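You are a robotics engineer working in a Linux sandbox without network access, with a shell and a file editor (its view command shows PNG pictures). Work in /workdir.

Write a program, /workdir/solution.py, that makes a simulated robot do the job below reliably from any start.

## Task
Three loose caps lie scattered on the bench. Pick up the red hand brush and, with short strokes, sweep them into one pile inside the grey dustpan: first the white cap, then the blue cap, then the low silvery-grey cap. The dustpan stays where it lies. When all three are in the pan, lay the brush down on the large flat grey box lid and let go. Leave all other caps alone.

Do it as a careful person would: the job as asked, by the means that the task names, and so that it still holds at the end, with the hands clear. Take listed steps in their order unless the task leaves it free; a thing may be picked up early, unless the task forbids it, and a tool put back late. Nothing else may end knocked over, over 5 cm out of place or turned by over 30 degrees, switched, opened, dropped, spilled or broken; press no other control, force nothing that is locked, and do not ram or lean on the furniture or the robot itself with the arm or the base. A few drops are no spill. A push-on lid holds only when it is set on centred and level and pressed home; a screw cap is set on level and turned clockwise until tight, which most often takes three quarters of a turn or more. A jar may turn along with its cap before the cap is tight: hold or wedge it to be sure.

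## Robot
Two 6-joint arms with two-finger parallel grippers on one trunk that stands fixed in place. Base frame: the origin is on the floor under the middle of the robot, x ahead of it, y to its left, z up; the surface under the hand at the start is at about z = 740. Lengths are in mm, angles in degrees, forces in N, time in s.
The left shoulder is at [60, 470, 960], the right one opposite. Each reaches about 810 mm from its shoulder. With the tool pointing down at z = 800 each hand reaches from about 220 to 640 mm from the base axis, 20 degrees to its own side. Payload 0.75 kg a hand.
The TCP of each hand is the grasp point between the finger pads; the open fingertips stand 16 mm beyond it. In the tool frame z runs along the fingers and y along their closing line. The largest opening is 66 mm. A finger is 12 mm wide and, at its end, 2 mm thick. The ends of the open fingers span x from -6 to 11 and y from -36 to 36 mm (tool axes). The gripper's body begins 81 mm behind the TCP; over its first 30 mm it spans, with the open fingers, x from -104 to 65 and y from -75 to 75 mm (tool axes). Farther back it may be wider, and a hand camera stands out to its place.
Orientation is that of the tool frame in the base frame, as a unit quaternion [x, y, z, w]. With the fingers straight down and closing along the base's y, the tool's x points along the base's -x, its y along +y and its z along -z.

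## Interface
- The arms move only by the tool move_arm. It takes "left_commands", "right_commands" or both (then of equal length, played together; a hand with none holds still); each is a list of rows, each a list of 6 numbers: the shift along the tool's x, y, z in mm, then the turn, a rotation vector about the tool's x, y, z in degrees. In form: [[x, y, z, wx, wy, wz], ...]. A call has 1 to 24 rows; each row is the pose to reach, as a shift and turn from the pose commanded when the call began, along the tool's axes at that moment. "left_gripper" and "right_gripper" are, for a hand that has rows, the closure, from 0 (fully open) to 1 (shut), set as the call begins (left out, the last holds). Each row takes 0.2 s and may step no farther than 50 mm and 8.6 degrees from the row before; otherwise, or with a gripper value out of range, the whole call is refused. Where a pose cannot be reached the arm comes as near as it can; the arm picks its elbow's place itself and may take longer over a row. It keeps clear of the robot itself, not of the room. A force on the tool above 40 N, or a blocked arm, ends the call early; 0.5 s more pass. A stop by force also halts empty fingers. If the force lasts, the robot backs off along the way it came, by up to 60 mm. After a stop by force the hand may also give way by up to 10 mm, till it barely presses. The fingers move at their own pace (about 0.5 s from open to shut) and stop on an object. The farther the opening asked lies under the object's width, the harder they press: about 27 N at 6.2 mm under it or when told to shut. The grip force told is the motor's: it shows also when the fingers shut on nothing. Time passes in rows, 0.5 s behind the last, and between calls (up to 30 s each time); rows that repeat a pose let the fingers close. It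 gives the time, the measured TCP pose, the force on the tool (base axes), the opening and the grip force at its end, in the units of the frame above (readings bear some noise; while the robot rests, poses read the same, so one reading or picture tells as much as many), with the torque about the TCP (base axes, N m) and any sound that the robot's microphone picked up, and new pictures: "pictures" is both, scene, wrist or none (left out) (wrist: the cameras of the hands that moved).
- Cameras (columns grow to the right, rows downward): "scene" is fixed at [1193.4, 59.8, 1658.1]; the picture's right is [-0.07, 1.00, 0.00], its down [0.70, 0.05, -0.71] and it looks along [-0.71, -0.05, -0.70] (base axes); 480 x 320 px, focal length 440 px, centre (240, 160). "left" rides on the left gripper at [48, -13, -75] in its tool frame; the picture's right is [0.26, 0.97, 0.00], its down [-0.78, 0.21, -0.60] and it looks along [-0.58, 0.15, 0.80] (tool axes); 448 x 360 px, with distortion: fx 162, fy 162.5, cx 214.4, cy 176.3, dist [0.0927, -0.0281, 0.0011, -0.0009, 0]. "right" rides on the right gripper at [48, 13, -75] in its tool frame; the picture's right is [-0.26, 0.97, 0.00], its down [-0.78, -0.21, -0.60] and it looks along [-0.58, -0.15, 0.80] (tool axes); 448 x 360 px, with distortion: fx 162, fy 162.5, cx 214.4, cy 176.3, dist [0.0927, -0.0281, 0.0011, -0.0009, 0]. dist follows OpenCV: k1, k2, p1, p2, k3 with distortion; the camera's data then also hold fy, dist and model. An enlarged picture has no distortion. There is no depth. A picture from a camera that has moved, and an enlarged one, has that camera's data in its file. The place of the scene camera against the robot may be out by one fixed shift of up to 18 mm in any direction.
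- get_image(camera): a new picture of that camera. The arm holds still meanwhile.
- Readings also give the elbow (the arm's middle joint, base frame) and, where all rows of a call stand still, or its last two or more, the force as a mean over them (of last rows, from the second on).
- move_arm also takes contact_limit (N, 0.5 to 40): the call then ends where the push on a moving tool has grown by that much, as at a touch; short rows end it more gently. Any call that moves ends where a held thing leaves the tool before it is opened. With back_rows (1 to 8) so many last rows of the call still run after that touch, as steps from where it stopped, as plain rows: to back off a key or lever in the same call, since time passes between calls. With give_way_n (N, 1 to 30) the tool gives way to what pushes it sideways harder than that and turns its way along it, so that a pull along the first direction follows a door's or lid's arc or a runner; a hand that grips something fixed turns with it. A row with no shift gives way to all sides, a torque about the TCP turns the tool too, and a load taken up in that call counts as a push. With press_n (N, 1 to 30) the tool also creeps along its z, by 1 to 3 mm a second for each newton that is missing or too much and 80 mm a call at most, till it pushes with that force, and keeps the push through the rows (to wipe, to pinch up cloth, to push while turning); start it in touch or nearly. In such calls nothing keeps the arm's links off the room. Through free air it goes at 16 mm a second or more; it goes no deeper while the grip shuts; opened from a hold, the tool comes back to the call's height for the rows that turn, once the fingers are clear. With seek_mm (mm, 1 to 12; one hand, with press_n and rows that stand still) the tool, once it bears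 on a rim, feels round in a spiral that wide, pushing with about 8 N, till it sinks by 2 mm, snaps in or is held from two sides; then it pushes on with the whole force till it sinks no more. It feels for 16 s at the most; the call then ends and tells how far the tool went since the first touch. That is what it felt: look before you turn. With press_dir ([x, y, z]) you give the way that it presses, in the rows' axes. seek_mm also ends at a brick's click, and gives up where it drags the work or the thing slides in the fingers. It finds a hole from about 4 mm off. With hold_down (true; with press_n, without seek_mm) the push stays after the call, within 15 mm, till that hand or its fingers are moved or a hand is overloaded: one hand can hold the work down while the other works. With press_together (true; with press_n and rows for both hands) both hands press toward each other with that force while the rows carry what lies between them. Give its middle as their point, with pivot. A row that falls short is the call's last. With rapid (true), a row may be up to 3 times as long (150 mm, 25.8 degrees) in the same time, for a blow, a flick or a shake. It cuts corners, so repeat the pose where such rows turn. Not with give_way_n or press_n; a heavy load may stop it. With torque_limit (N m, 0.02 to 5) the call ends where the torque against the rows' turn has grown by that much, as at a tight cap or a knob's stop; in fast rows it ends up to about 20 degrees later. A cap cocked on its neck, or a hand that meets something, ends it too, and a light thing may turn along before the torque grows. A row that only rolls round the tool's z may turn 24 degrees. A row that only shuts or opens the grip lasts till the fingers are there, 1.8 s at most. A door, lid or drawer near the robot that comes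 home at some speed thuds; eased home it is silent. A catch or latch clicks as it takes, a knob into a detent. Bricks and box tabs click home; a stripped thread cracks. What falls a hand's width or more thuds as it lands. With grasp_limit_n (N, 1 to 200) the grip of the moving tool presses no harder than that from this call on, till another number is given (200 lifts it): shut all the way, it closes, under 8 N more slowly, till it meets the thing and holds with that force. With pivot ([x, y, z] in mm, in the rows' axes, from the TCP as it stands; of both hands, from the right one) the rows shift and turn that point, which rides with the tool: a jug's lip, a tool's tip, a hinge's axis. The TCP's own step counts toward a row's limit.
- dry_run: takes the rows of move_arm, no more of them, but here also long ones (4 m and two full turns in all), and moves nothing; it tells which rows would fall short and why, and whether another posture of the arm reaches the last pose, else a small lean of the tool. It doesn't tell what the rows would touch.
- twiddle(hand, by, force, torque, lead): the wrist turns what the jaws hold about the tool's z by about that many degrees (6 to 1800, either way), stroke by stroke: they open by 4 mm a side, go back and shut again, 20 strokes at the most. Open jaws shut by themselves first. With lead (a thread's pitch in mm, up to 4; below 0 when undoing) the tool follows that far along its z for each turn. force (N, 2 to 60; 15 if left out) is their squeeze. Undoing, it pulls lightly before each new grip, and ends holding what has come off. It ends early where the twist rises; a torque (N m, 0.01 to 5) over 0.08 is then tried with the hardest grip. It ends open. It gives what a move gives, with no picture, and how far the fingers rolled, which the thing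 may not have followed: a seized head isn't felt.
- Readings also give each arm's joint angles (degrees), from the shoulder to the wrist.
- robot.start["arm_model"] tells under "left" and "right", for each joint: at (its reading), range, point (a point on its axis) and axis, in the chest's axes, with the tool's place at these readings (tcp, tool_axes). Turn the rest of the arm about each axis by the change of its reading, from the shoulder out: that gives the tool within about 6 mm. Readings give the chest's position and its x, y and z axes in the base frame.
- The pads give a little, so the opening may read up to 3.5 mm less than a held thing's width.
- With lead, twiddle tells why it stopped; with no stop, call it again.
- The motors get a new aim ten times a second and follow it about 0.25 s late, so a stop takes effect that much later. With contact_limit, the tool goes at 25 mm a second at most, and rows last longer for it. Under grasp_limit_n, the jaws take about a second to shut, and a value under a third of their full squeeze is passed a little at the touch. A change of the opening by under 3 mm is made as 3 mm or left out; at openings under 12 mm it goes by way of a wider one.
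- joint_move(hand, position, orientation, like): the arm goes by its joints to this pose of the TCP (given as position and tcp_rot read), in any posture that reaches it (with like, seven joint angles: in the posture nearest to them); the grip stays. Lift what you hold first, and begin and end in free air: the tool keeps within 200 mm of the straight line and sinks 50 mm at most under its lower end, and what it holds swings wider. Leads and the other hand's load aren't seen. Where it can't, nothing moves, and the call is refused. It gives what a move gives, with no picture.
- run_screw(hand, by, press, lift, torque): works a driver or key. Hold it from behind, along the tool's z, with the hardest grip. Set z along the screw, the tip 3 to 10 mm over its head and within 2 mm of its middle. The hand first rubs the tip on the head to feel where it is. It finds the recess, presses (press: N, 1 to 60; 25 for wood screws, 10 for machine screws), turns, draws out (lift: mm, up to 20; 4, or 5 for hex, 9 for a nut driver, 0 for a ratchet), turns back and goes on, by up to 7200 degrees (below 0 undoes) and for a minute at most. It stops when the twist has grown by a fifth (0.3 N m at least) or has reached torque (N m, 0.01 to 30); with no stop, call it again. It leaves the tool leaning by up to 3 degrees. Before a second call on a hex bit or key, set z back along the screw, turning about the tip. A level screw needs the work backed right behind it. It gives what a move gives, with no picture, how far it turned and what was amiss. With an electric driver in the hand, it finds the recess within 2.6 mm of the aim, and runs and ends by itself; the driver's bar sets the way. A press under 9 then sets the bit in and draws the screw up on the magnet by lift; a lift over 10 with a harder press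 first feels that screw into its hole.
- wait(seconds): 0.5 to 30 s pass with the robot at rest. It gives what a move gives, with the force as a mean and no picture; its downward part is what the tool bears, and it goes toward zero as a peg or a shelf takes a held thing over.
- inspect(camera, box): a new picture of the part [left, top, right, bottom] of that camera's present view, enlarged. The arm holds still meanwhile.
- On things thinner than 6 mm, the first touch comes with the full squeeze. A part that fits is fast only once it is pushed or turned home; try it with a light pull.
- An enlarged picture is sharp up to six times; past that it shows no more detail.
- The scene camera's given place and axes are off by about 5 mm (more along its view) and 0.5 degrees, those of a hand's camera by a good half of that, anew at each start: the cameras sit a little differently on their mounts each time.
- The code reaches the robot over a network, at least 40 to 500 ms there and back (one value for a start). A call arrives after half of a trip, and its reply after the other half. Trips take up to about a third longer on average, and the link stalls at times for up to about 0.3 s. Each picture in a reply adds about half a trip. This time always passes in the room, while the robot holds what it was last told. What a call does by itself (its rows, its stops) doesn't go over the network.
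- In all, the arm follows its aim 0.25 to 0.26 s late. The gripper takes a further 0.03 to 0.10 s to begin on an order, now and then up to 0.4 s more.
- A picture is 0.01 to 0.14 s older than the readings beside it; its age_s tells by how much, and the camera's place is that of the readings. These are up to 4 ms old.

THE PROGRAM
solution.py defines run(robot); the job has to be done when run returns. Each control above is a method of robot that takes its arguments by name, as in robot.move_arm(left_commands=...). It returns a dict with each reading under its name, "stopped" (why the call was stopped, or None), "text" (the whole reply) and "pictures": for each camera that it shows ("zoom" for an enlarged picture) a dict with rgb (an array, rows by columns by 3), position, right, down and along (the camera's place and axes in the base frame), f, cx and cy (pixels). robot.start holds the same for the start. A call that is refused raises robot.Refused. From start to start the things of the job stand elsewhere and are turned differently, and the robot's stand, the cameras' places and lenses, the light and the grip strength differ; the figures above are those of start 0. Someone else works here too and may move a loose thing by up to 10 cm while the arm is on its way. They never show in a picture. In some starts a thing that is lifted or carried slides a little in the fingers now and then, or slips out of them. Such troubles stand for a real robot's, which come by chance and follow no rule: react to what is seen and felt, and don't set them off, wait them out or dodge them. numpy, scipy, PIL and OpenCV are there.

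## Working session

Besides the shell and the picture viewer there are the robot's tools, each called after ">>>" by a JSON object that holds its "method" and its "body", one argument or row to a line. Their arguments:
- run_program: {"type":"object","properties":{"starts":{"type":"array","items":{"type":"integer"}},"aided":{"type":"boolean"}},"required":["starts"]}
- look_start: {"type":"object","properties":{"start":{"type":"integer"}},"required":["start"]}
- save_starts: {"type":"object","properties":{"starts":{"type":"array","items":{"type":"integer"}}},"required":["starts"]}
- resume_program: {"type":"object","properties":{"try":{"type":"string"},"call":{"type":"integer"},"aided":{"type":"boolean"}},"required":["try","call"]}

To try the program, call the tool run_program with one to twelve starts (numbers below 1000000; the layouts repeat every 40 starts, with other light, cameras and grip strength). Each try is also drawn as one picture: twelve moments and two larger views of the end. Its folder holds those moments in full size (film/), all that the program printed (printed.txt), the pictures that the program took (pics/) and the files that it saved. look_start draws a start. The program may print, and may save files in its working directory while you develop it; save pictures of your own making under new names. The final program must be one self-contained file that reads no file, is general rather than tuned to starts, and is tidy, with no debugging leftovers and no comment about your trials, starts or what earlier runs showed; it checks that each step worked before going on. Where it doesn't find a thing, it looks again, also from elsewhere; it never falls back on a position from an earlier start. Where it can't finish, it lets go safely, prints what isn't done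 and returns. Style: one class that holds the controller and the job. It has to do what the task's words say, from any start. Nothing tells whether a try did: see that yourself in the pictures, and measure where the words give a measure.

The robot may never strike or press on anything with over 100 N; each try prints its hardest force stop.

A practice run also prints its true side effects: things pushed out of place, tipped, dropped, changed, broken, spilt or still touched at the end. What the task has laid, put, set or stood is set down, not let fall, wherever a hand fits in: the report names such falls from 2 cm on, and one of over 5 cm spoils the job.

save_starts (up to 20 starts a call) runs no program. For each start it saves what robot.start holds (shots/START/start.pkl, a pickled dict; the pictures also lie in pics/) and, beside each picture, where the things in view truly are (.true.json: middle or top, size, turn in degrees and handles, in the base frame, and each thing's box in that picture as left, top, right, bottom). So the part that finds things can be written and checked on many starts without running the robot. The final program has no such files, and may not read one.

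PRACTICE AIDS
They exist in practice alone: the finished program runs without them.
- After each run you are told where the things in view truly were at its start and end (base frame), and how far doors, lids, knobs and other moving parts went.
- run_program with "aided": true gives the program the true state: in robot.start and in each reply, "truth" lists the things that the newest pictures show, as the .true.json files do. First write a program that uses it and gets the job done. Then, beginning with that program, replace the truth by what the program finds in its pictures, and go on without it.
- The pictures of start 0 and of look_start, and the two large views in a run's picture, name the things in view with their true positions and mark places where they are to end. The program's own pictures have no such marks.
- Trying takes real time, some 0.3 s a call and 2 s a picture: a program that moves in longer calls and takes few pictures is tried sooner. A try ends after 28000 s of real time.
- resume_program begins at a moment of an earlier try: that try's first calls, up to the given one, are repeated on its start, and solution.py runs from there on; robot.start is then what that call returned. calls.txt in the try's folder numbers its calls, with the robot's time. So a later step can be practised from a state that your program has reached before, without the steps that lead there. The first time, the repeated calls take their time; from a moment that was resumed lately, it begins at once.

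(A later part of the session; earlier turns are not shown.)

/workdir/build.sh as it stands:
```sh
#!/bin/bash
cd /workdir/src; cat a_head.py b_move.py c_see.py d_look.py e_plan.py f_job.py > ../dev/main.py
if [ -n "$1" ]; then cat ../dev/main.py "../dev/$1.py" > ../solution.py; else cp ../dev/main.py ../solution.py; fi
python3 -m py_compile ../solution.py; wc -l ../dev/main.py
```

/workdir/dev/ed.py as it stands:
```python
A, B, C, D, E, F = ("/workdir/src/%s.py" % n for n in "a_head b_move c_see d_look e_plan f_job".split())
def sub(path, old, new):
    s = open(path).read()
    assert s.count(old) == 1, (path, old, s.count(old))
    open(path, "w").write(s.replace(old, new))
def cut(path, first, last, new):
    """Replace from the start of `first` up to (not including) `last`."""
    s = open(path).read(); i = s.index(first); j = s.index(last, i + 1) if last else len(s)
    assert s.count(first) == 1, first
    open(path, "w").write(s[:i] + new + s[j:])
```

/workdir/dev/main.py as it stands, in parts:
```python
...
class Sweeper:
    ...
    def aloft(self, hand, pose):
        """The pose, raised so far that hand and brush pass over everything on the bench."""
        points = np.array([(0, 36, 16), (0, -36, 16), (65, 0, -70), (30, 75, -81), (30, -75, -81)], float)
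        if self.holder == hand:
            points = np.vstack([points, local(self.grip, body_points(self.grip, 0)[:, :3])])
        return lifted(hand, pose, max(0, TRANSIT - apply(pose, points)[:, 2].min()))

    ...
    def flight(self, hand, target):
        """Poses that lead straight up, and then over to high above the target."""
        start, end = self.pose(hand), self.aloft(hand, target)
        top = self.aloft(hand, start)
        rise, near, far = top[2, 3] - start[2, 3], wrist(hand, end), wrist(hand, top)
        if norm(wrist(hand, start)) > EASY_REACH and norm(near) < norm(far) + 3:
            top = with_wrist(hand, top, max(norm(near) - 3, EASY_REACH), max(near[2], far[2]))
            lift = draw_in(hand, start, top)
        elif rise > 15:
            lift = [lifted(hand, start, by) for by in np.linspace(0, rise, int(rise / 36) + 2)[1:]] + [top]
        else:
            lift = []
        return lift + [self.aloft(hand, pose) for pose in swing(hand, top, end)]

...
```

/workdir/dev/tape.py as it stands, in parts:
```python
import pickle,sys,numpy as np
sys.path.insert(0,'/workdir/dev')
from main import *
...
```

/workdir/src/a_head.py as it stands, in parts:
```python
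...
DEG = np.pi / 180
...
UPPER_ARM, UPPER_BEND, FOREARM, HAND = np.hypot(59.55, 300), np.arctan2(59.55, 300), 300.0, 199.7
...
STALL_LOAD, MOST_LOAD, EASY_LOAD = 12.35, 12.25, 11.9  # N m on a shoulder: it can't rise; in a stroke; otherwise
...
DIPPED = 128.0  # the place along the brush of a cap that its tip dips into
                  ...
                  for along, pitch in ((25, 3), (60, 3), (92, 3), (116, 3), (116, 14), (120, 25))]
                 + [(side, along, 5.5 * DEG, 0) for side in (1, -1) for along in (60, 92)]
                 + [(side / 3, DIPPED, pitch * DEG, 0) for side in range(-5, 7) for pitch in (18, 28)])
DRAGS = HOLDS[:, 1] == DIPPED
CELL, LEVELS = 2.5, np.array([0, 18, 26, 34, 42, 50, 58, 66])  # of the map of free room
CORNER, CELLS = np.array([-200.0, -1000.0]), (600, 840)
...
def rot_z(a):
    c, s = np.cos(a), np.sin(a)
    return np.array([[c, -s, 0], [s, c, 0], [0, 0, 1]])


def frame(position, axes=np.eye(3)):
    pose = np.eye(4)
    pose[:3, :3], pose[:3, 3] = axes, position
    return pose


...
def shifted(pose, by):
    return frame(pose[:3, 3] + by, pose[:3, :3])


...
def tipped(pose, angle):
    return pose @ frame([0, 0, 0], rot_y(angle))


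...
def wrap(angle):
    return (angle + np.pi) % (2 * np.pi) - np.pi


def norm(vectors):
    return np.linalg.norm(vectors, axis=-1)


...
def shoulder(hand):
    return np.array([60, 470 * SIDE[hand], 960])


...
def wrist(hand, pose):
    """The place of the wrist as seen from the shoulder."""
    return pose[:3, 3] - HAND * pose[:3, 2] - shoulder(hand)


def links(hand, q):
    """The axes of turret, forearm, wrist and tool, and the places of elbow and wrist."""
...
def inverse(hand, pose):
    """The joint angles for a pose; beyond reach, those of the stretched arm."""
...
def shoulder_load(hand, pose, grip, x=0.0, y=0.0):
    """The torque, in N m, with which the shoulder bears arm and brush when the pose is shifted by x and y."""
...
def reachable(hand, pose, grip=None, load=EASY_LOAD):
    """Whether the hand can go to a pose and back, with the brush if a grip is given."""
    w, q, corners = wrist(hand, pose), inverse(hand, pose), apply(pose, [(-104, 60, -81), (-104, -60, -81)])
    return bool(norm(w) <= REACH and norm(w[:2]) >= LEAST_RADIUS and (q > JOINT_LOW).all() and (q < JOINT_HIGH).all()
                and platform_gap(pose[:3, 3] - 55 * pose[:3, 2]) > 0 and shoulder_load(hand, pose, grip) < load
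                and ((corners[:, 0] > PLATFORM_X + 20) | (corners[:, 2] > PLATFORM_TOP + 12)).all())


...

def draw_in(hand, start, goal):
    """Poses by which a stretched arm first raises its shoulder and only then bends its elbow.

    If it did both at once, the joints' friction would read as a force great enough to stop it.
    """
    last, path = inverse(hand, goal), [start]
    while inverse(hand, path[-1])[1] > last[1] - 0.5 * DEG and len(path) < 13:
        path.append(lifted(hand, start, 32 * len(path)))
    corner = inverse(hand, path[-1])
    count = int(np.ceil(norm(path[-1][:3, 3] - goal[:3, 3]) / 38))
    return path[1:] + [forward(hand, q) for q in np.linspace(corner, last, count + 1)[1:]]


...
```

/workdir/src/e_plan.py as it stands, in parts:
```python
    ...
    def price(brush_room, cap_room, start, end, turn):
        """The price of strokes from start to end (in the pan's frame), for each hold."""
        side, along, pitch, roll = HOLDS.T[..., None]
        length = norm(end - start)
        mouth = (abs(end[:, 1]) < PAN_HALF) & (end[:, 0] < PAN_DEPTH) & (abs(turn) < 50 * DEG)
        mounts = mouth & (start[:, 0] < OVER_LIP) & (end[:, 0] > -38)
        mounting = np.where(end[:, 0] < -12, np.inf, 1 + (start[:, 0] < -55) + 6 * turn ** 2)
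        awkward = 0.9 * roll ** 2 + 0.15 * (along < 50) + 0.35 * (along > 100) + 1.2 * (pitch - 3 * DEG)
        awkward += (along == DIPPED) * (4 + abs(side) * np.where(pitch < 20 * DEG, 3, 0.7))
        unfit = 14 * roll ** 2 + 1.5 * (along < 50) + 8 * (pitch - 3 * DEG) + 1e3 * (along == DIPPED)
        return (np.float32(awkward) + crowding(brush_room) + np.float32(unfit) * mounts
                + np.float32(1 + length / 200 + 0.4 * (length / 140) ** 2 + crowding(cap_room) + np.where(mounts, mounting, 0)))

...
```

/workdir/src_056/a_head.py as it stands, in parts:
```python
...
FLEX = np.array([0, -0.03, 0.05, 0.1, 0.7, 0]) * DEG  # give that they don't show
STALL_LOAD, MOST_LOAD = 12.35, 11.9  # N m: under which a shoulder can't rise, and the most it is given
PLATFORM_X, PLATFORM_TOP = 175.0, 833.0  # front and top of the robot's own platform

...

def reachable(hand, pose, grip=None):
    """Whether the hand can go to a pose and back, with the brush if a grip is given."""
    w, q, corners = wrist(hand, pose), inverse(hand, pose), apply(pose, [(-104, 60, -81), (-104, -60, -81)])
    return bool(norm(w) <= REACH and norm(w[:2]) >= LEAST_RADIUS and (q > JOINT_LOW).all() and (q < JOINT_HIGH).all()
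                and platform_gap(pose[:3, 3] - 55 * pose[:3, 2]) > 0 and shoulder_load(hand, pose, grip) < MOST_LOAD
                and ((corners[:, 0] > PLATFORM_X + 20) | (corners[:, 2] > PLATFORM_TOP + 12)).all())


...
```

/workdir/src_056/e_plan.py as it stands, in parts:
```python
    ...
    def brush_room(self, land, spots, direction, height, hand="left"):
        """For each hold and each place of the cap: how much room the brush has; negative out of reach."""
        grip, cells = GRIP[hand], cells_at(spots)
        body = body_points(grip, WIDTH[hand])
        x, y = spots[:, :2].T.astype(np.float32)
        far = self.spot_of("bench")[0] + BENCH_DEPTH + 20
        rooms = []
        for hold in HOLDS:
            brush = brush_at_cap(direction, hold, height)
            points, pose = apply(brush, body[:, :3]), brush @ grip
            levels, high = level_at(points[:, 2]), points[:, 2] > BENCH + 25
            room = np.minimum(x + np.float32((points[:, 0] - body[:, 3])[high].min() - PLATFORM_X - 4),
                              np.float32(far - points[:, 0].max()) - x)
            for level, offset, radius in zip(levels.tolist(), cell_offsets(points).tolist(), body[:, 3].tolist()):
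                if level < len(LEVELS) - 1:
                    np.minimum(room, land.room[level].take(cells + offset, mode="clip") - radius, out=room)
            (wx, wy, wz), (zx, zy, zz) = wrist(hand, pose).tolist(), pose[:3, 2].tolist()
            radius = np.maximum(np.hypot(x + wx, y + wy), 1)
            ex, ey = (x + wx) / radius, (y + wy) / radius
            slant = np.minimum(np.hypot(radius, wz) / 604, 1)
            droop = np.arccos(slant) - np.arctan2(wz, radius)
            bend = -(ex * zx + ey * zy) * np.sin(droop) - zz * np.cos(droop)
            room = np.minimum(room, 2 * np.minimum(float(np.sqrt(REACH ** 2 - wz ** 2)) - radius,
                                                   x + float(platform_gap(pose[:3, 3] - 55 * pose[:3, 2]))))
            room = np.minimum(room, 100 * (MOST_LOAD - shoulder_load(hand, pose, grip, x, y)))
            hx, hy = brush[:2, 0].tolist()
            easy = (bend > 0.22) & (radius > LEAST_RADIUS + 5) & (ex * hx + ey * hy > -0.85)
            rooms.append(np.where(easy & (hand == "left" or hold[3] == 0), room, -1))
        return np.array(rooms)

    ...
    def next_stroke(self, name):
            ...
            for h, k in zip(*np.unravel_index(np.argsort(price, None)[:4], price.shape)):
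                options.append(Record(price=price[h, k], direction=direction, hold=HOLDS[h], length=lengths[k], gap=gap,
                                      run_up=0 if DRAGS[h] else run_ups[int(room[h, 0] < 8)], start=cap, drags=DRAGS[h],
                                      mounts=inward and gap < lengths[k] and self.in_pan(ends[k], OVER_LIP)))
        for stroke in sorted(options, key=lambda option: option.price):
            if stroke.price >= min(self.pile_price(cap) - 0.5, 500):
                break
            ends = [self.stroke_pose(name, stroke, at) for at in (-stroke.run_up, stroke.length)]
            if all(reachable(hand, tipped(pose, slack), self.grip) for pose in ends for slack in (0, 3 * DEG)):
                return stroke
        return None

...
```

```bash
cat /tmp/o4.txt; cd /workdir; cat src/d_look.py
```

```text
left white [526. -41.] [488.  116.2] dir 24 turn 142 L 100 [  1. 120.  25.   0.] False 46.5
left white [615.   -0.1] [410.  175.6] dir 39 turn 157 L 90 [ 1.  92.   5.5  0. ] False 44.0
left white [689.5  59.2] [322.8 213.5] dir 47 turn 165 L 75 [ 1.  92.   5.5  0. ] False 42.6
left white [735.7 114. ] [252.7 228.6] dir 54 turn 172 L 15 [ 1.  92.   5.5  0. ] False 41.6
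left white [742.5 126.7] [238.3 228.7] dir 62 turn -180 L 15 [ 1.  92.   5.5  0. ] False 41.5
left white [744.8 140.6] [224.9 224.1] dir 62 turn -180 L 95 [ 1.  60.   5.5  0. ] False 41.4
left white [790.1 229.2] [125.4 222.5] dir 107 turn -135 L 15 [  1. 116.  14. -28.] False 42.2
left white [786.6 245.1] [113. 212.] dir 69 turn -172 L 55 [ 1.  60.   5.5  0. ] False 38.1
left white [801.4 303.4] [ 54.6 197.7] dir 84 turn -157 L 110 [  1.3 128.   18.    0. ] False 31.0
left white [806.2 416.2] [-47.2 149. ] dir 122 turn -119 L 65 [  1. 120.  25. -28.] False 14.9
left white [770.8 468.7] [-76.9  93. ] dir -140 turn -22 L 40 [ -1. 116.  14. -28.] False 9.9
left white [737.9 441.2] [-37.3  76.9] dir -132 turn -15 L 25 [ -1. 116.   3.   0.] True 6.9
left white [721.9 422.5] [-13.2  71.6] dir -147 turn -29 L 85 [ -1. 116.   3. -14.] False 4.7
left white [654.3 372. ] [63.1 35.6] dir -140 turn -22 L 85 [ -1. 116.  14.  14.] False 2.3
left blue [400.  10.] [502.1 -19. ] dir -20 turn 97 L 120 [ 1.  60.   5.5  0. ] False 47.6
left blue [514.7 -38.4] [491. 105.] dir 16 turn 135 L 115 [ 1.  92.   5.5  0. ] False 45.5
left blue [623.7  -4.1] [409.6 185.1] dir 39 turn 157 L 115 [ 1.  92.   5.5  0. ] False 43.6
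left blue [708.  72.] [302.8 223.8] dir 54 turn 172 L 55 [ 1.  92.   5.5  0. ] False 41.7
left blue [740.4 119.8] [245.4 230. ] dir 62 turn -180 L 25 [ 1.  92.   5.5  0. ] False 41.0
left blue [755.  138.9] [221.6 234. ] dir 84 turn -157 L 35 [  1. 116.  14. -28.] False 40.8
left blue [756.  173.1] [190.9 218.7] dir 69 turn -172 L 50 [ 1.  60.   5.5  0. ] False 40.5
left blue [775.8 222.5] [138.1 213. ] dir 69 turn -172 L 80 [ 1.  60.   5.5  0. ] False 38.0
left blue [801.6 295.6] [ 61.4 201.5] dir 84 turn -157 L 120 [  1.3 128.   18.    0. ] False 30.7
left blue [810.8 413.3] [-46.8 154.3] dir 114 turn -127 L 55 [  1. 120.  25. -28.] False 16.1
left blue [787.2 463. ] [-79.6 110.2] dir -117 turn 0 L 30 [ -1.  92.   3. -14.] False 11.7
left blue [779.3 435. ] [-51.2 116.4] dir 137 turn -105 L 50 [  1. 120.  25. -28.] False 11.1
left blue [741.9 470.5] [-64.9  66.7] dir -132 turn -15 L 25 [ -1.  92.   3. -14.] False 7.1
left blue [722.  451.1] [-38.5  58.2] dir -117 turn 0 L 25 [-1. 92.  3.  0.] True 5.3
left blue [710.1 430.9] [-15.1  57.2] dir -125 turn -7 L 120 [ -1. 116.   3.  14.] False 2.8
left grey [264.  94.] [ 491.8 -178.5] dir -35 turn 82 L 115 [  1. 116.   3. -28.] False 53.6
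left grey [356.6  27.7] [506.9 -65.7] dir -20 turn 97 L 85 [ 1.  60.   5.5  0. ] False 51.1
left grey [438.7  -0.1] [492.8  19.9] dir -5 turn 112 L 110 [ 1.  60.   5.5  0. ] False 49.5
left grey [551.4 -10.1] [448.8 124.1] dir 16 turn 135 L 90 [ 1.  60.   5.5  0. ] False 47.4
left grey [637.4  17.2] [384.3 187.2] dir 32 turn 150 L 85 [ 1.  92.   5.5  0. ] False 45.7
left grey [706.5  65.9] [308.9 225.4] dir 54 turn 172 L 80 [ 1.  92.   5.5  0. ] False 44.4
left grey [750.6 127.2] [234.  235.6] dir 76 turn -165 L 25 [  1. 116.  14. -28.] False 43.7
left grey [762.4 151.2] [207.3 234.7] dir 91 turn -150 L 50 [  1. 116.  14. -28.] False 41.9
left grey [757.1 206.7] [160.8 204. ] dir -95 turn 22 L 15 [-1. 25.  3. 28.] False 44.9
left grey [754.7 194.9] [172.3 207.4] dir 69 turn -172 L 25 [ 1.  60.   5.5  0. ] False 48.0
left grey [761.  217.6] [149.3 202.3] dir -95 turn 22 L 35 [-1. 25.  3. 28.] False 49.7
left grey [752.6 177.1] [189.1 213.9] dir 62 turn -180 L 115 [ 1.  60.   5.5  0. ] False 42.3
left grey [803.6 278.4] [ 75.7 211.4] dir 76 turn -165 L 45 [  1.  60.   3. -28.] False 33.3
left grey [816.1 329.5] [ 24.7 198.4] dir 91 turn -150 L 35 [  1.  60.   3. -28.] False 26.1
left grey [811.8 367.5] [ -6.9 176.8] dir 107 turn -135 L 105 [  1. 120.  25. -28.] False 19.8
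left grey [779.3 467.4] [-79.8 101.1] dir -125 turn -7 L 30 [ -1.  92.   3. -14.] False 12.9
left grey [757.4 438.6] [-44.1  95.4] dir 152 turn -90 L 55 [  1. 120.  25. -28.] False 12.9
left grey [706.5 460.8] [-39.8  40. ] dir -125 turn -7 L 27 [-1. 92.  3.  0.] True 6.6
left grey [690.8 436.7] [-11.1  37.5] dir -147 turn -29 L 115 [ -1. 120.  25. -14.] False 3.9
 4 |   14 [144.   4.] |   15 [102.  36.] |   19 [ 86. -17.] 53s

    def see_cap(self, name, ring):
        """Update a cap from a ring that was taken for it."""
        view, height = ring.view, CAPS[name] + 1
        rim = ring.rims[CAPS[name]]
        value = np.array([*rim[:2], BENCH, 0, 0, 0])
        if not self.known(name) or norm(rim[:2] - self.spot_of(name)[:2]) > 9:
            self.guess(name, value)
        start = self.state.copy()
        start[SLOT[name]] = value
        pixel = ring.pixels[CAPS[name]]
        state, cov, _, _ = self.solve(view, name, np.array([(0, 0, height)] * 2), pixel, np.eye(2), 1.2, start)
        self.accept(name, state, cov)

    def track_caps(self, view, middle, lost):
        """Update the caps that a view shows round a place, and give their names; a lost cap may be anywhere."""
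        rings = self.rings(view, middle[:2] - 170, middle[:2] + 170)

        def merit(name, ring):
            if ring is None:
                return 0.0
            if (ring.blue > 0.35) != (name == "blue"):
                return -np.inf
            spread = 8 + min(12, np.sqrt(self.cov[SLOT[name], SLOT[name]][0, 0]))
            looks = {"white": 8 * min(0, ring.light - 0.05), "grey": -4 * max(0, ring.light - 0.1), "blue": 2}[name]
            strayed = np.log1p((norm((ring.spot - self.spot_of(name))[:2]) / spread) ** 2)
            return 16 * (ring.score - 0.36) + looks - (min(strayed, 2.2) if name == lost else strayed)

        best = max(permutations(rings + [None] * len(CAPS), len(CAPS)), key=lambda pick: sum(map(merit, CAPS, pick)))
        seen = [(name, ring) for name, ring in zip(CAPS, best) if ring]
        for name, ring in seen:
            self.see_cap(name, ring)
        return [name for name, _ in seen]

    def search_caps(self, views):
        """Find the caps anywhere in these views and tell them apart by their colour."""
        groups = []
        rings = [ring for view in views for ring in self.rings(view, np.array([150, -350]), np.array([820, 560]))]
        for ring in sorted(rings, key=lambda ring: -ring.score):
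            near = [group for group in groups if norm((group[0].spot - ring.spot)[:2]) < 32]
            if near:
                near[0].append(ring)
            elif ring.score > 0.52:
                groups.append([ring])
        groups.sort(key=lambda group: -sum(ring.score - 0.4 for ring in group))
        blue = [group for group in groups if group[0].blue > 0.35]
        pale = [group for group in groups if group[0].blue <= 0.35][:2]
        pale.sort(key=lambda group: -min(ring.light for ring in group))
        if not blue or len(pale) < 2:
            return False
        white, grey = (min(ring.light for ring in group) for group in pale)
        if white < grey + 0.08:
            return False
        for name, group in zip(CAPS, (pale[0], blue[0], pale[1])):
            for ring in group:
                self.see_cap(name, ring)
        return True

    # ---------------------------------------------------------------- looking

    def survey(self):
        """Find everything, from more and more places till all is found."""
        rounds = [
            [((380, 330, 1120), 0, 12, (340, -300, 1120), 0, -5), ((500, 330, 1090), 0, 25, (440, -330, 1100), 0, 15),
             ((470, 110, 1040), 0, 20, (380, -380, 1080), 70, 5), ((280, 130, 1100), 0, -10, (380, -280, 1000), 90, 20),
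             ((340, 170, 1090), 0, -5, (430, -280, 1000), 90, 30), ((430, 130, 1000), -90, 30, (380, -330, 1080), -40, 0),
             ((400, 260, 1060), -75, 12, (330, -540, 1100), -20, 0)],
            [((420, 420, 1090), 60, 10, (400, -200, 1050), 40, 10), ((380, 150, 1050), -30, 5, (330, -420, 1150), 0, 0),
             ((280, 90, 1050), -20, -10, (430, -330, 1000), 75, 25), ((560, 300, 1050), -60, 20, (520, -380, 1050), 50, 20),
             ((330, 450, 1150), 0, 0, (420, -540, 1100), 0, 20)]]
        views = []
        for stations in rounds:
            for station in stations:
                targets = {hand: tool(at, heading * DEG, tilt * DEG)
                           for hand, (at, heading, tilt) in zip(SIDE, (station[:3], station[3:]))}
                self.move({hand: self.flight(hand, target) for hand, target in targets.items()}, pictures=True)
                views += [self.view_of(hand) for hand in SIDE]
            left, right = views[0::2], views[1::2]
            if not self.known("pan"):
                self.search(left[-len(stations):], "pan", (520, 300), (300, 320), ALL_ROUND)
            if not self.known("bench"):
                self.search(left, "bench", (210, 500), (80, 220), np.arange(-3, 4) * 2 * DEG)
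            if not self.known("lid"):
                self.search(right, "lid", (560, -300), (220, 300), np.arange(0, 180, 3) * DEG)
                for view, name in product(views, ("lid", "bench")):
                    if self.known(name) and (view.hand == "left") == (name == "lid"):
                        self.track(view, name)
            if not self.known("brush"):
                self.search_brush(right, (360, -280), (240, 340))
            if self.known("bench") and not self.known("white"):
                self.search_caps(views)
            missing = [name for name in (*EDGES, *CAPS) if not self.known(name)]
            if not missing:
                return
        raise RuntimeError("not found: " + ", ".join(missing))

    def viewpoint(self, hand, wanted, welcome, tried):
        """A pose from which the hand's camera sees the wanted points, and if it can the welcome ones."""
        holding, lens, land = self.holder == hand, self.lens[hand], self.terrain(CAPS)
        if holding:
            tilts, heights, aims = (40, 26), (0, 60), ((-0.62, -0.66), (-0.85, -0.58), (-0.5, -0.5), (-0.9, -0.8))
        else:
            tilts, heights, aims = (0, 18, 36), (110, 190), ((0.1, -0.55), (0.5, -0.5), (-0.2, -0.7), (0.05, -0.3))
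        points, middle = np.vstack([wanted, welcome]), wanted.mean(0)
        now, options = inverse(hand, self.pose(hand)), []
        for heading, tilt, height in product(np.arange(0, 360, 15) * DEG, tilts, heights):
            upright = tool(shoulder(hand) * [1, 1, 0] + [250, 0, 0], heading, tilt * DEG)
            upright = raised(upright, self.aloft(hand, upright)[2, 3] + height)
            for x, y in aims:
                camera = upright @ lens.mount
                ray = camera[:3, :3] @ [x * SIDE[hand], y, 1]
                pose = shifted(upright, middle - camera[:3, 3] - ray * (middle[2] - camera[2, 3]) / ray[2])
                if not reachable(hand, pose, self.grip if holding else None):
                    continue
                camera = pose @ lens.mount
                eye = camera[:3, 3]
                seen = sample(lens.free[holding], project(lens, camera, points)[None])[0] > 0
                sight = points + (eye - points) * (np.linspace(3, 50, 30)[:, None, None] / (eye[2] - points[:, 2:]))
                seen &= (land.height[cells_at(sight)] < sight[..., 2] - BENCH).all(0)
                score = 10 * seen[:len(wanted)].mean() + 2.5 * seen[len(wanted):].sum() / max(len(welcome), 1)
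                score -= 0.8 * abs(inverse(hand, pose) - now).max() + norm(eye - middle) / 250
                options.append((score - sum(4 * np.exp(-(norm(eye - other) / 110) ** 2) for other in tried), pose))
        return max(options, key=lambda option: option[0])[1] if options else None

    def look(self, hand, wanted, welcome=np.zeros((0, 3)), tried=None):
        """Take a picture of some points, and update the pan, the lid and the bench from it."""
        if self.holder == "left" and self.seat()[1] > MOST_SLIDE:
            self.put_aside()
        pose = self.viewpoint(hand, wanted, welcome, tried or [])
        if pose is None:
            return None
        self.fly(hand, pose, pictures=True)
        view = self.view_of(hand)
        if tried is not None:
            tried.append((pose @ view.lens.mount)[:3, 3])
        self.loosen(hand, WOBBLE_SPREAD / 2)
        self.loosen("pan", [1.5, 1.5, 0, 0.3 * DEG, 0, 0])
        view.seen = {name: self.track(view, name) for name in ("pan", "bench", "lid")}
        self.pan_age = {True: 0, None: self.pan_age + 1, False: np.inf}[view.seen["pan"]]
        self.note_seat(view)
        return view

    def note_seat(self, view):
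        """Measure how the brush sits in the left hand, by where its head ends and how wide its handle shows."""
        if not self.holder == view.hand == "left":
            return
        lens, camera, middle = view.lens, GRIP["left"] @ view.lens.mount, np.array([GRIP_ALONG, 0, HANDLE_HEIGHT])
        slopes = np.arange(24, -40, -0.25) * DEG
        ends = middle + [[rot_y(slope) @ [HEAD_ARM, side, -0.5] for slope in slopes] for side in range(-12, 13, 4)]
        cast = np.median((view.colour - view.grey[..., None])[(view.free > 0) & (view.red < 0.1)], 0)
        red, green, blue = np.moveaxis(sample(view.colour, project(lens, camera, ends)) - cast, -1, 0)
        pink = np.median(red - green - 0.2 * np.maximum(0, green - blue), 0)
        slope = slopes[np.clip(pink - 0.12, -0.1, 0.03).cumsum().argmax()]
        pixels = grid((170, 1), (440, 170), 3, 0)[..., :2].reshape(-1, 2)
        rays = cv2.undistortPoints(((pixels - lens.centre) / lens.focal)[:, None], np.eye(3), np.array(lens.dist))[:, 0]
        rays = np.column_stack([rays, np.ones(len(rays))]) @ camera[:3, :3].T
        votes = np.where(sample(view.red, pixels[None])[0] > 0.25, 1, -0.6)

        def agreement(seat):
            axis, offset = rot_y(slope - seat[0] / HEAD_ARM)[:, 0], middle + [0, seat[1], -seat[0]] - camera[:3, 3]
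            across = np.cross(axis, rays)
            return ((abs(across @ offset) < HANDLE_RADIUS * norm(across)) & (np.cross(across, axis) @ offset > 0)) @ votes

        slide, _ = max(product(range(-12, 27), (-3, -1.5, 0, 1.5, 3)), key=agreement)
        self.seats.append((slope, slide + 3.5))  # the handle's corners make it look that much nearer

    def seat(self):
        """The pitch of the brush in the left hand and how far it has slid down; in doubt, its tip is taken as low."""
        slope, slide = np.maximum(np.median(self.seats[-3:], 0), self.seats[-1])
        return slope - slide / HEAD_ARM, slide

    def lip_points(self):
        return apply(self.pose_of("pan"), list(product((0, PAN_LIP), np.linspace(-118, 118, 7), [8])))

    def find_pan(self, hand):
        views, tried = [], []
        for _ in range(4):
            view = self.look(hand, self.lip_points(), tried=tried)
            if view is None:
                break
            views.append(view)
            if view.seen["pan"]:
                return
        if not views or not self.search(views, "pan", self.spot_of("pan")[:2], (160, 160), ALL_ROUND):
            raise RuntimeError("the dustpan isn't to be seen")
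        self.pan_age = 0

    def find_cap(self, name):
        """Look at a cap: where it should be, then round that place, then all over the bench."""
        last, tried = self.spot_of(name), []
        spots = [last, last] + [last + 100 * way(a * DEG) for a in range(0, 360, 72)]
        spots += sorted(grid((270, -150), (760, 560), 160, BENCH).reshape(-1, 3), key=lambda spot: norm(spot - last))
        ring = np.array([r * way(a * DEG) + [0, 0, z] for r, z in ((29, 10), (48, 26)) for a in range(0, 360, 45)])
        for count in range(len(spots)):
            spot = spots[count]
            near = norm(spot - self.spot_of("pan")) < 260
            view = self.look("left", spot + ring, self.lip_points()[:None if near else 0], tried)
            if view is not None and name in self.track_caps(view, spot, name if count else None):
                if not count or norm(self.spot_of(name) - spot) < 40:
                    return
                spots.insert(count + 1, self.spot_of(name))
        raise RuntimeError(f"the {name} cap isn't to be seen")

    def brush_points(self):
        return apply(self.pose_of("brush"), list(product(np.linspace(-160, 160, 9), (-30, 30), [HANDLE_HEIGHT])))

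    def over_lid(self, points):
        return (abs(local(self.pose_of("lid"), points)[..., :2]) < LID_HALF).all(-1)

    def find_brush(self):
        """Look at the brush from two places or more, with the nearer hand, and find out how it lies."""
        last, views, tried = self.spot_of("brush"), [], []
        points, z = self.brush_points(), BENCH + LID_HEIGHT * self.over_lid(apply(self.pose_of("brush"), BRUSH_MIDDLE))
        for shift in [np.zeros(3)] * 3 + [170 * way(a * DEG) for a in range(0, 360, 60)]:
            view = self.look("left" if (last + shift)[1] > -30 else "right", points + shift, tried=tried)
            views += [view] if view is not None else []
            if len(views) > 1 and self.search_brush(views[-3:], (last + shift)[:2], (170, 170), z):
                return
        self.found.discard("brush")
        self.survey()

    def check_brush(self, hand):
        """Whether the hand sees the brush, its butt too, from close by where the map has it; the map is refined."""
        before, tried = self.spot_of("brush"), []
        self.loosen("brush", [4, 4, 1, 1 * DEG, 0, 0])
        for _ in range(3):
            view = self.look(hand, self.brush_points(), tried=tried)
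            if view is None or not self.track(view, "brush") or norm(self.spot_of("brush") - before) > 25:
                return False
            if (self.snap(view, "brush", self.state, 2)[0][:, 0] < -128).sum() > 2:
                break
        return True
```

```bash
cd /workdir; export OMP_NUM_THREADS=1; cat > /tmp/e.py <<'EOF'
import sys; sys.path.insert(0,'/workdir/dev')
from ed import *
sub(A,"np.array([0, 18, 26, 34, 42, 50, 58, 66])","np.array([0, 10, 14, 18, 22, 26, 30, 34, 38, 42, 46, 51, 58, 66])")
sub(E,"        awkward += (along == DIPPED) * (4","        awkward += 0.7 * (pitch == 5.5 * DEG) + (along == DIPPED) * (4")
EOF
python3 /tmp/e.py; ./build.sh dbg; cd dev; (python3 offline2.py 4v > /tmp/o4.txt &) ; python3 offline2.py 37v > /tmp/o37.txt; sleep 15; head -22 /tmp/o4.txt; tail -1 /tmp/o4.txt;  head -30 /tmp/o37.txt; tail -1 /tmp/o37.txt
```

```text
1678 ../dev/main.py
left white [526. -41.] [488.  116.2] dir 32 turn 150 L 110 [  1. 120.  25.   0.] False 45.8
left white [617.3  16.8] [394.1 169.7] dir 32 turn 150 L 105 [  1. 116.  14.   0.] False 43.2
left white [711.4  74.4] [299.1 225.7] dir 62 turn -180 L 75 [  1. 116.  14.   0.] False 41.2
left white [741.7 140.6] [226.4 221.3] dir 62 turn -180 L 25 [  1. 116.  14.  28.] False 39.6
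left white [751.5 163.1] [201.9 219.5] dir 62 turn -180 L 110 [ 1.  60.   5.5  0. ] False 38.3
left white [798.3 261. ] [ 93.5 214.9] dir 62 turn -180 L 20 [ 1.  60.   5.5  0. ] False 35.5
left white [808.4 283.3] [ 69.  213.3] dir 76 turn -165 L 50 [  1.  60.   3. -14.] False 29.1
left white [820.6 333.6] [ 18.9 200.5] dir 107 turn -135 L 120 [  1.3 128.   18.    0. ] False 24.7
left white [781.1 455.1] [-69.8 108.5] dir -125 turn -7 L 20 [ -1.  92.   3. -14.] False 11.1
left white [763.7 442.1] [-50.2  99.3] dir 144 turn -97 L 40 [  1. 120.  25. -28.] False 9.2
left white [730.1 462.7] [-52.6  60. ] dir -132 turn -15 L 40 [ -1. 116.   3.   0.] True 5.7
left white [700.2 430.7] [-10.3  48.6] dir -132 turn -15 L 115 [-1. 92.  3.  0.] False 3.7
left white [622.9 346.3] [100.5  20. ] dir -140 turn -22 L 45 [-1. 92.  3.  0.] False 1.3
left blue [400.  10.] [502.1 -19. ] dir -20 turn 97 L 120 [ 1.  60.   5.5  0. ] False 48.2
left blue [512.4 -34.7] [488.8 101.2] dir 9 turn 127 L 115 [  1. 116.  14.   0.] False 45.2
left blue [628.1 -22.1] [423.3 197.5] dir 62 turn -180 L 55 [ 1. 92.  3.  0.] False 42.9
left blue [652.9  27.1] [368.3 196.3] dir 47 turn 165 L 120 [  1. 116.  14.  14.] False 41.7
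left blue [730.3 117.8] [251.8 222. ] dir 62 turn -180 L 50 [  1. 116.  14.  28.] False 40.0
left blue [754.3 165. ] [198.9 221.1] dir 84 turn -157 L 15 [  1. 116.  14. -28.] False 39.0
left blue [758.6 177. ] [186.3 219.3] dir 69 turn -172 L 115 [ 1.  60.   5.5  0. ] False 38.9
left blue [796.5 284.1] [ 73.9 202.4] dir 84 turn -157 L 110 [  1.3 128.   18.    0. ] False 30.0
left blue [809.3 396.1] [-31.  161.1] dir 114 turn -127 L 80 [  1. 120.  25. -28.] False 15.2
 4 |   13 [145.   9.] |   12 [102.  48.] |   15 [92.  5.] 48s
right white [ 619. -124.] [317.2 284.7] dir 134 turn -90 L 115 [ 1. 60.  3.  0.] False 62.8
left white [541.8 -42.7] [316.2 172.6] dir -60 turn 75 L 50 [ -1. 120.  25.  28.] False 59.9
left white [562.1 -84.4] [330.6 216.7] dir 21 turn 157 L 85 [  1. 116.  14.  28.] False 57.8
left white [644.1 -51.7] [248.9 250.1] dir 44 turn -180 L 100 [ 1.  92.   5.5  0. ] False 55.5
left white [708.3  13.2] [157.6 248.1] dir 51 turn -172 L 70 [ 1.  92.   5.5  0. ] False 57.5
left white [753.7  72.4] [ 83.8 237. ] dir 51 turn -172 L 15 [ 1.  92.   5.5  0. ] False 61.0
left white [758.6  87.1] [ 70.1 229.8] dir 58 turn -165 L 15 [ 1.  92.   5.5  0. ] False 49.9
left white [769.7 100. ] [ 53.2 228.3] dir 66 turn -157 L 15 [  1.  92.   3. -14.] False 43.3
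left white [771.6 111.8] [ 43.5 221.1] dir 6 turn 142 L 15 [  1. 120.  25.  28.] False 49.2
left white [785.5 115.6] [ 31. 228.] dir 29 turn 165 L 20 [  1. 120.  25.  28.] False 67.4
left white [805.6 122.3] [ 11.8 237.2] dir 73 turn -150 L 25 [  1. 116.   3. -28.] False 66.7
left white [812.2 146.3] [ -9.6 224.5] dir 81 turn -142 L 15 [  1. 116.   3. -28.] False 56.4
left white [813.9 163.9] [-23.1 213. ] dir 89 turn -135 L 25 [  1. 116.   3. -28.] False 37.6
left white [813.5 188.7] [-40.  194.9] dir 96 turn -127 L 20 [  1. 116.   3. -28.] False 26.1
left white [806.8 209. ] [-49.3 175.6] dir 89 turn -135 L 105 [  1. 116.  14. -28.] False 17.6
left white [805.8 319.7] [-125.4   95.4] dir 104 turn -119 L 60 [  1. 116.  14. -28.] False 10.3
left white [791.8 378.5] [-156.2   43.3] dir -135 turn 0 L 115 [ -1. 116.  14. -28.] False 8.0
left white [709.4 295.1] [-38.9  46. ] dir -143 turn -7 L 26 [-1. 92.  3.  0.] True 5.0
left white [687.  279.8] [-12.3  41.5] dir -158 turn -22 L 105 [ -1.  92.   3. -14.] False 3.4
left white [592.1 242. ] [82.3  2.7] dir -135 turn 0 L 60 [-1. 60.  3. 14.] False 1.5
left blue [ 402. -101.] [457.3 117.4] dir 0 turn 135 L 120 [  1. 116.  14.   0.] False 61.0
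left blue [ 521.6 -108.1] [376.2 205.6] dir 21 turn 157 L 115 [  1. 116.  14.  14.] False 57.7
left blue [630.2 -63.7] [267.2 249.1] dir 36 turn 172 L 15 [  1. 116.  14.  14.] False 57.2
left blue [639.5 -48.2] [249.8 244.5] dir 21 turn 157 L 15 [  1. 120.  25.  28.] False 57.2
left blue [654.4 -44.5] [236.5 252.1] dir 51 turn -172 L 15 [ 1. 92.  3.  0.] False 57.4
left blue [669.6 -34.5] [218.6 255.5] dir 58 turn -165 L 20 [  1.  92.   3. -28.] False 57.3
left blue [680.4 -22.8] [202.7 254.6] dir 51 turn -172 L 115 [ 1.  92.   5.5  0. ] False 56.4
left blue [748.7  72.4] [ 87.4 233.5] dir 58 turn -165 L 20 [ 1.  92.   5.5  0. ] False 47.8
left blue [756.  87.] [ 72. 228.] dir -90 turn 45 L 15 [ -1. 120.  25.  28.] False 57.7
left blue [754.9  69.6] [ 84.9 239.9] dir 14 turn 150 L 15 [  1. 120.  25.  28.] False 79.8
37 | 1 19 [146.   0.] | blue FAIL after {'left': 10, 'right': 0} 34s
```

```bash
cd /workdir; export OMP_NUM_THREADS=1; cp src_056/*.py src/; cat > /tmp/e.py <<'EOF'
import sys; sys.path.insert(0,'/workdir/dev')
from ed import *
sub(A,"STALL_LOAD, MOST_LOAD = 12.35, 11.9  # N m: under which a shoulder can't rise, and the most it is given\n",
      "STALL_LOAD, MOST_LOAD = 12.35, 11.9  # N m: under which a shoulder can't rise, and the most it is made to lift\n"
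      "ELBOW_REACH = 580.0  # up to here the elbow alone can lift the brush over the pan\n")
sub(A,"def reachable(hand, pose, grip=None):","def reachable(hand, pose, grip=None, load=MOST_LOAD):")
sub(A,"shoulder_load(hand, pose, grip) < MOST_LOAD","shoulder_load(hand, pose, grip) < load")
sub(A,"""                 + [(side / 3,""","""                 + [(side, along, 5.5 * DEG, 0) for side in (1, -1) for along in (60, 92)]
                 + [(side / 3,""")
sub(A,"def draw_in(hand, start, goal):",'''def unloading(hand, start):
    """Poses by which the elbow lifts the hand and the wrist turns it aside, so that a stalled shoulder can rise."""
    q, w = inverse(hand, start), wrist(hand, start)
    path = [shifted(start, links(hand, [*q[:2], bend, *q[3:]])[-1] - w)
            for bend in np.linspace(q[2], UPPER_BEND + 20 * DEG, 6)[1:]]
    centre, aside = shoulder(hand) + wrist(hand, path[-1]), wrap(np.arctan2(-start[0, 1], start[1, 1]) - np.arctan2(w[1], w[0]))
    return path + [frame(centre, rot_z(turn)) @ shifted(path[-1], -centre)
                   for turn in np.linspace(0, np.copysign(75 * DEG, aside) - aside, 10)[1:]]


def draw_in(hand, start, goal):''')
sub(B,"""        top = self.aloft(hand, start)
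        rise,""","""        heavy = self.holder == hand and shoulder_load(hand, start, self.grip) > MOST_LOAD + 0.1
        first = unloading(hand, start) if heavy and norm(wrist(hand, start)) < ELBOW_REACH + 6 else []
        start = first[-1] if first else start
        top = self.aloft(hand, start)
        rise,""")
sub(B,"return lift + [self.aloft","return first + lift + [self.aloft")
sub(E,"            room = np.minimum(room, 100 * (MOST_LOAD - shoulder_load(hand, pose, grip, x, y)))\n",
"""            by_elbow = np.minimum(0.5 * (ELBOW_REACH + 4 - np.hypot(radius, wz)), 8)
            room = np.minimum(room, np.maximum(100 * (MOST_LOAD - shoulder_load(hand, pose, grip, x, y)), by_elbow))
""")
sub(E,"reachable(hand, tipped(pose, slack), self.grip)","reachable(hand, tipped(pose, slack), self.grip, np.inf)")
sub(E,"        awkward += (along == DIPPED) * (4","        awkward += 0.7 * (pitch == 5.5 * DEG) + (along == DIPPED) * (4")
EOF
python3 /tmp/e.py; ./build.sh dbg; cd dev; (python3 offline2.py 4v > /tmp/o4.txt &) ; python3 offline2.py 37v > /tmp/o37.txt; sleep 5; head -18 /tmp/o4.txt; tail -1 /tmp/o4.txt;  head -24 /tmp/o37.txt; tail -1 /tmp/o37.txt
```

```text
1693 ../dev/main.py
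left white [526. -41.] [488.  116.2] dir 24 turn 142 L 105 [  1. 120.  25.   0.] False 40.1
left white [619.6   2. ] [406.1 178.6] dir 62 turn -180 L 45 [ 1. 92.  3.  0.] False 37.8
left white [645.7  43.7] [357.  182.1] dir 47 turn 165 L 120 [ 1.  60.   5.5  0. ] False 36.6
left white [722.6 131.5] [243.4 208.8] dir 62 turn -180 L 120 [ 1. 25.  3. 14.] False 33.9
left white [777.1 237.9] [123.9 207. ] dir 69 turn -172 L 120 [ 1. 25.  3. 14.] False 28.9
left white [814.3 351. ] [  6.5 186.7] dir 91 turn -150 L 115 [  1.  25.   3. -28.] False 22.4
left white [811.  470.7] [-97.6 127.6] dir -117 turn 0 L 45 [ -1. 116.   3. -14.] False 16.2
left white [790.8 432.5] [-54.4 127.7] dir 137 turn -105 L 55 [  1. 120.  25. -28.] False 13.7
left white [746.1 476.7] [-72.5  67.5] dir -132 turn -15 L 25 [ -1.  92.   3. -14.] False 8.3
left white [723.3 461.7] [-48.5  54.4] dir -132 turn -15 L 36 [-1. 92.  3.  0.] True 5.5
left white [697.2 432.2] [-10.2  45.2] dir -132 turn -15 L 115 [-1. 92.  3.  0.] False 3.5
left white [616.8 346.1] [103.6  14.7] dir -147 turn -29 L 45 [-1. 92.  3.  0.] False 1.4
left blue [400.  10.] [502.1 -19. ] dir -20 turn 97 L 120 [ 1.  60.   5.5  0. ] False 42.5
left blue [516.8 -37.5] [489.2 106.5] dir 16 turn 135 L 105 [  1. 116.  14.   0.] False 39.7
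left blue [617.3  -9.5] [417.3 182. ] dir 62 turn -180 L 60 [ 1. 92.  3.  0.] False 37.6
left blue [647.7  37.1] [361.9 187. ] dir 47 turn 165 L 120 [  1. 116.  14.  14.] False 37.0
left blue [728.6 125.5] [245.9 216.9] dir 69 turn -172 L 35 [  1. 116.  14.   0.] False 34.7
left blue [736.4 161.3] [210.7 207. ] dir 62 turn -180 L 100 [ 1. 25.  3. 14.] False 33.9
 4 |   12 [142.  -7.] |   11 [108.  34.] |   15 [81. -6.] 45s
right white [ 619. -124.] [317.2 284.7] dir 134 turn -90 L 115 [ 1. 60.  3.  0.] False 46.0
left white [541.8 -42.7] [316.2 172.6] dir 14 turn 150 L 65 [ 1.  60.   5.5  0. ] False 43.1
left white [600.9 -25. ] [261.4 200.9] dir 29 turn 165 L 120 [ 1. 25.  3. 14.] False 41.9
left white [708.8  34.8] [142.3 232.8] dir 51 turn -172 L 45 [ 1.  60.   5.5  0. ] False 38.4
left white [729.1  65.4] [106.4 225. ] dir 58 turn -165 L 90 [ 1.  60.   5.5  0. ] False 33.8
left white [777.3 147. ] [ 15.  199.7] dir 73 turn -150 L 120 [  1. 128.  18.   0.] False 26.5
left white [805.9 265.3] [-87.7 134.5] dir 111 turn -112 L 115 [  1. 116.  14. -28.] False 11.9
left white [767.1 372.4] [-134.2   30.6] dir -135 turn 0 L 90 [ -1. 116.   3. -14.] False 6.9
left white [698.3 307.9] [-39.9  29.1] dir -135 turn 0 L 26 [-1. 92.  3.  0.] True 4.8
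left white [677.9 291.3] [-13.7  26.9] dir -158 turn -22 L 70 [ -1.  92.   3. -14.] False 3.4
left white [615.4 262.7] [51.1  4.1] dir -135 turn 0 L 90 [-1. 60.  3. 14.] False 1.7
left blue [ 402. -101.] [457.3 117.4] dir 0 turn 135 L 115 [  1. 116.  14.   0.] False 44.7
left blue [ 516.5 -100.2] [374.4 196.3] dir 29 turn 165 L 120 [  1. 116.  14.   0.] False 42.1
left blue [620.6 -42.2] [259.2 227. ] dir 51 turn -172 L 50 [  1. 116.  14.   0.] False 40.0
left blue [647.3  -2.6] [212.5 217.1] dir 44 turn -180 L 120 [ 1.  60.   5.5  0. ] False 38.8
left blue [730.8  86.4] [ 90.6 211. ] dir 66 turn -157 L 55 [ 1.  60.   5.5  0. ] False 33.9
left blue [753.2 137.4] [ 39.1 189.9] dir 51 turn -172 L 80 [ 1. 25.  3. 28.] False 26.3
left blue [803.3 196.5] [-38.  182.2] dir 89 turn -135 L 40 [  1.  60.   3. -28.] False 20.6
left blue [802.6 236.8] [-65.6 152.8] dir 111 turn -112 L 115 [  1. 116.  14. -28.] False 13.6
left blue [763.2 344.5] [-112.    47.9] dir -135 turn 0 L 70 [ -1.  92.   3. -14.] False 7.0
left blue [708.9 295.2] [-38.7  45.6] dir -135 turn 0 L 25 [-1. 92.  3.  0.] True 5.5
left blue [690.  272.3] [-9.2 49. ] dir -135 turn 0 L 120 [ -1. 116.   3.  14.] False 2.6
left grey [263. -11.] [494.8 -43.9] dir -31 turn 104 L 50 [  1. 116.   3. -28.] False 53.1
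left grey [303.1 -30.2] [479.2  -2.2] dir -31 turn 104 L 120 [ 1.  60.   5.5  0. ] False 50.7
37 | 1 10 [141.   4.] |   11 [108.  48.] |   14 [85.  0.] 43s
```

>>> {"method": "run_program", "body": {
  "starts": [44,117,84,157],
  "aided": true
}}

```text
start 44: the program ran to its end; ended at 289 s after 105 calls; force stops 10, the hardest at 40 N; side effects: hand brush is still touched; picture: runs/057_start44/film.png
truly, at the start (base frame, mm): hand brush middle [379.0, -182.0, 779.0], turned 100.0 degrees; ribbed cap middle [526.0, -41.0, 753.0], turned 153.0 degrees; dustpan middle [572.0, 293.0, 772.0], turned 62.0 degrees; ribbed cap middle [400.0, 10.0, 753.0], turned -90.0 degrees; short-shot cap middle [264.0, 94.0, 748.0], turned 130.0 degrees; packing box lid middle [567.0, -292.0, 749.0], turned 87.0 degrees; left bench drawer middle [333.0, 150.0, 616.0], slid to 0.0 (shut 0.0, open 360.0)
truly, at the end (base frame, mm): hand brush middle [743.0, 294.0, 844.0], turned 5.0 degrees; dustpan middle [572.0, 293.0, 772.0], turned 62.0 degrees; ribbed cap middle [400.0, 10.0, 753.0], turned -90.0 degrees; short-shot cap middle [264.0, 94.0, 748.0], turned 130.0 degrees; packing box lid middle [567.0, -292.0, 749.0], turned 87.0 degrees; marker pen middle [490.0, -650.0, 749.0], turned -70.0 degrees; sponge middle [590.0, -640.0, 756.0]
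truly, parts that move: left bench drawer slides from 0 (shut) to 360 (open) mm: 0 at the start, 0 to 0 on the way, 0 at the end; mould cleaner spray button slides from 0 (shut) to 3 (open) mm: -0 at the start, -0 to -0 on the way, -0 at the end
trying again: stopped in row 14 (left hand): the force on the tool passed its limit 
trying again: stopped in row 13 (left hand): the force on the tool passed its limit 
trying again: stopped in row 12 (left hand): the force on the tool passed its limit 
trying again: stopped in row 10 (left hand): the force on the tool passed its limit 
trying again: stopped in row 5 (left hand): the force on the tool passed its limit a
trying again: stopped in row 4 (left hand): the force on the tool passed its limit a
trying again: stopped in row 8 (left hand): the force on the tool passed its limit a
trying again: stopped in row 9 (left hand): the force on the tool passed its limit a
trying again: stopped in row 8 (left hand): the force on the tool passed its limit a
stopping: too many tries; not done: the white cap isn't in the pan, the blue cap isn't in the pan, the grey cap isn't in the pan, the brush isn't on the lid
the hands couldn't withdraw: stopped in row 7 (left hand): the force on the tool passed its limit at 40 N (the readings are from after the stop); the commanded pose is now the measured one
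calls 105 swept 0 laid False wall 274

start 117: the program ran to its end; ended at 1475 s after 506 calls; force stops 6, the hardest at 40 N; side effects: none; picture: runs/057_start117/film.png
truly, at the start (base frame, mm): hand brush middle [289.0, -409.0, 779.0], turned 80.0 degrees; ribbed cap middle [619.0, -124.0, 753.0], turned -173.0 degrees; dustpan middle [526.0, 182.0, 772.0], turned 44.0 degrees; ribbed cap middle [402.0, -101.0, 753.0], turned -125.0 degrees; short-shot cap middle [263.0, -11.0, 748.0], turned -112.0 degrees; packing box lid middle [548.0, -408.0, 749.0], turned -90.0 degrees
truly, at the end (base frame, mm): hand brush middle [546.0, -403.0, 797.0], turned 105.0 degrees; ribbed cap middle [538.0, 201.0, 757.0], turned 170.0 degrees; dustpan middle [522.0, 179.0, 772.0], turned 43.0 degrees; ribbed cap middle [589.0, 176.0, 757.0], turned -124.0 degrees; short-shot cap middle [587.0, 234.0, 753.0], turned -98.0 degrees; packing box lid middle [548.0, -408.0, 749.0], turned -90.0 degrees; marker pen middle [490.0, -750.0, 749.0], turned -70.0 degrees
truly, parts that move: mould cleaner spray button slides from 0 (shut) to 3 (open) mm: -0 at the start, -0 to -0 on the way, -0 at the end; rust guard spray button slides from 0 (shut) to 3 (open) mm: -0 at the start, -0 to -0 on the way, -0 at the end
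trying again: stopped in row 20 (left hand): the force on the tool passed its limit 
trying again: stopped in row 20 (left hand): the force on the tool passed its limit 
trying again: stopped in row 21 (left hand): the force on the tool passed its limit 
trying again: stopped in row 19 (left hand): the force on the tool passed its limit 
trying again: stopped in row 22 (left hand): the force on the tool passed its limit 
trying again: stopped in row 19 (left hand): the force on the tool passed its limit 
calls 506 swept 3 laid True wall 1293

start 84: the program ran to its end; ended at 1207 s after 446 calls; force stops 9, the hardest at 40 N; side effects: none; picture: runs/057_start84/film.png
truly, at the start (base frame, mm): hand brush middle [379.0, -182.0, 779.0], turned 100.0 degrees; ribbed cap middle [526.0, -41.0, 753.0], turned 153.0 degrees; dustpan middle [572.0, 293.0, 772.0], turned 62.0 degrees; ribbed cap middle [400.0, 10.0, 753.0], turned -90.0 degrees; short-shot cap middle [264.0, 94.0, 748.0], turned 130.0 degrees; packing box lid middle [567.0, -292.0, 749.0], turned 87.0 degrees
truly, at the end (base frame, mm): hand brush middle [567.0, -285.0, 797.0], turned 102.0 degrees; ribbed cap middle [595.0, 313.0, 757.0], turned 133.0 degrees; dustpan middle [572.0, 293.0, 772.0], turned 62.0 degrees; ribbed cap middle [651.0, 329.0, 757.0], turned 166.0 degrees; short-shot cap middle [610.0, 368.0, 753.0], turned 40.0 degrees; packing box lid middle [567.0, -292.0, 749.0], turned 87.0 degrees; marker pen middle [490.0, -650.0, 749.0], turned -70.0 degrees; sponge middle [590.0, -640.0, 756.0]
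truly, parts that move: right bench drawer slides from 0 (shut) to 360 (open) mm: 0 at the start, 0 to 0 on the way, 0 at the end; mould cleaner spray button slides from 0 (shut) to 3 (open) mm: -0 at the start, -0 to -0 on the way, -0 at the end; mould release spray button slides from 0 (shut) to 3 (open) mm: -0 at the start, -0 to -0 on the way, -0 at the end; rust guard spray button slides from 0 (shut) to 3 (open) mm: -0 at the start, -0 to -0 on the way, -0 at the end
trying again: stopped in row 11 (left hand): the force on the tool passed its limit 
trying again: stopped in row 4 (left hand): the force on the tool passed its limit a
trying again: stopped in row 18 (left hand): the force on the tool passed its limit 
trying again: stopped in row 13 (left hand): the force on the tool passed its limit 
trying again: stopped in row 11 (left hand): the force on the tool passed its limit 
trying again: stopped in row 4 (left hand): the force on the tool passed its limit a
trying again: stopped in row 6 (left hand): the force on the tool passed its limit a
trying again: stopped in row 19 (left hand): the force on the tool passed its limit 
trying again: stopped in row 10 (left hand): the force on the tool passed its limit 
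calls 446 swept 3 laid True wall 1094

start 157: the program ran to its end; ended at 277 s after 89 calls; force stops 0; side effects: none; picture: runs/057_start157/film.png
truly, at the start (base frame, mm): hand brush middle [289.0, -409.0, 779.0], turned 80.0 degrees; ribbed cap middle [619.0, -124.0, 753.0], turned -173.0 degrees; dustpan middle [526.0, 182.0, 772.0], turned 44.0 degrees; ribbed cap middle [402.0, -101.0, 753.0], turned -125.0 degrees; short-shot cap middle [263.0, -11.0, 748.0], turned -112.0 degrees; packing box lid middle [548.0, -408.0, 749.0], turned -90.0 degrees
truly, at the end (base frame, mm): hand brush middle [346.0, 52.0, 773.0], turned 11.0 degrees; ribbed cap middle [541.0, -40.0, 753.0], turned -174.0 degrees; dustpan middle [526.0, 183.0, 772.0], turned 43.0 degrees; ribbed cap middle [402.0, -101.0, 753.0], turned -125.0 degrees; short-shot cap middle [265.0, -83.0, 748.0], turned -109.0 degrees; packing box lid middle [548.0, -408.0, 749.0], turned -90.0 degrees
truly, parts that move: mould cleaner spray button slides from 0 (shut) to 3 (open) mm: -0 at the start, -0 to -0 on the way, -0 at the end; left bench drawer slides from 0 (shut) to 360 (open) mm: 0 at the start, 0 to 0 on the way, 0 at the end
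trying again: the brush isn't where it was
trying again: the grip missed the brush
trying again: the grip missed the brush
trying again: the grip missed the brush
trying again: the grip missed the brush
trying again: the grip missed the brush
trying again: the brush isn't where it was
trying again: the grip missed the brush
trying again: the grip missed the brush
stopping: too many tries; not done: the white cap isn't in the pan, the blue cap isn't in the pan, the grey cap isn't in the pan, the brush isn't on the lid
calls 89 swept 0 laid False wall 313
```

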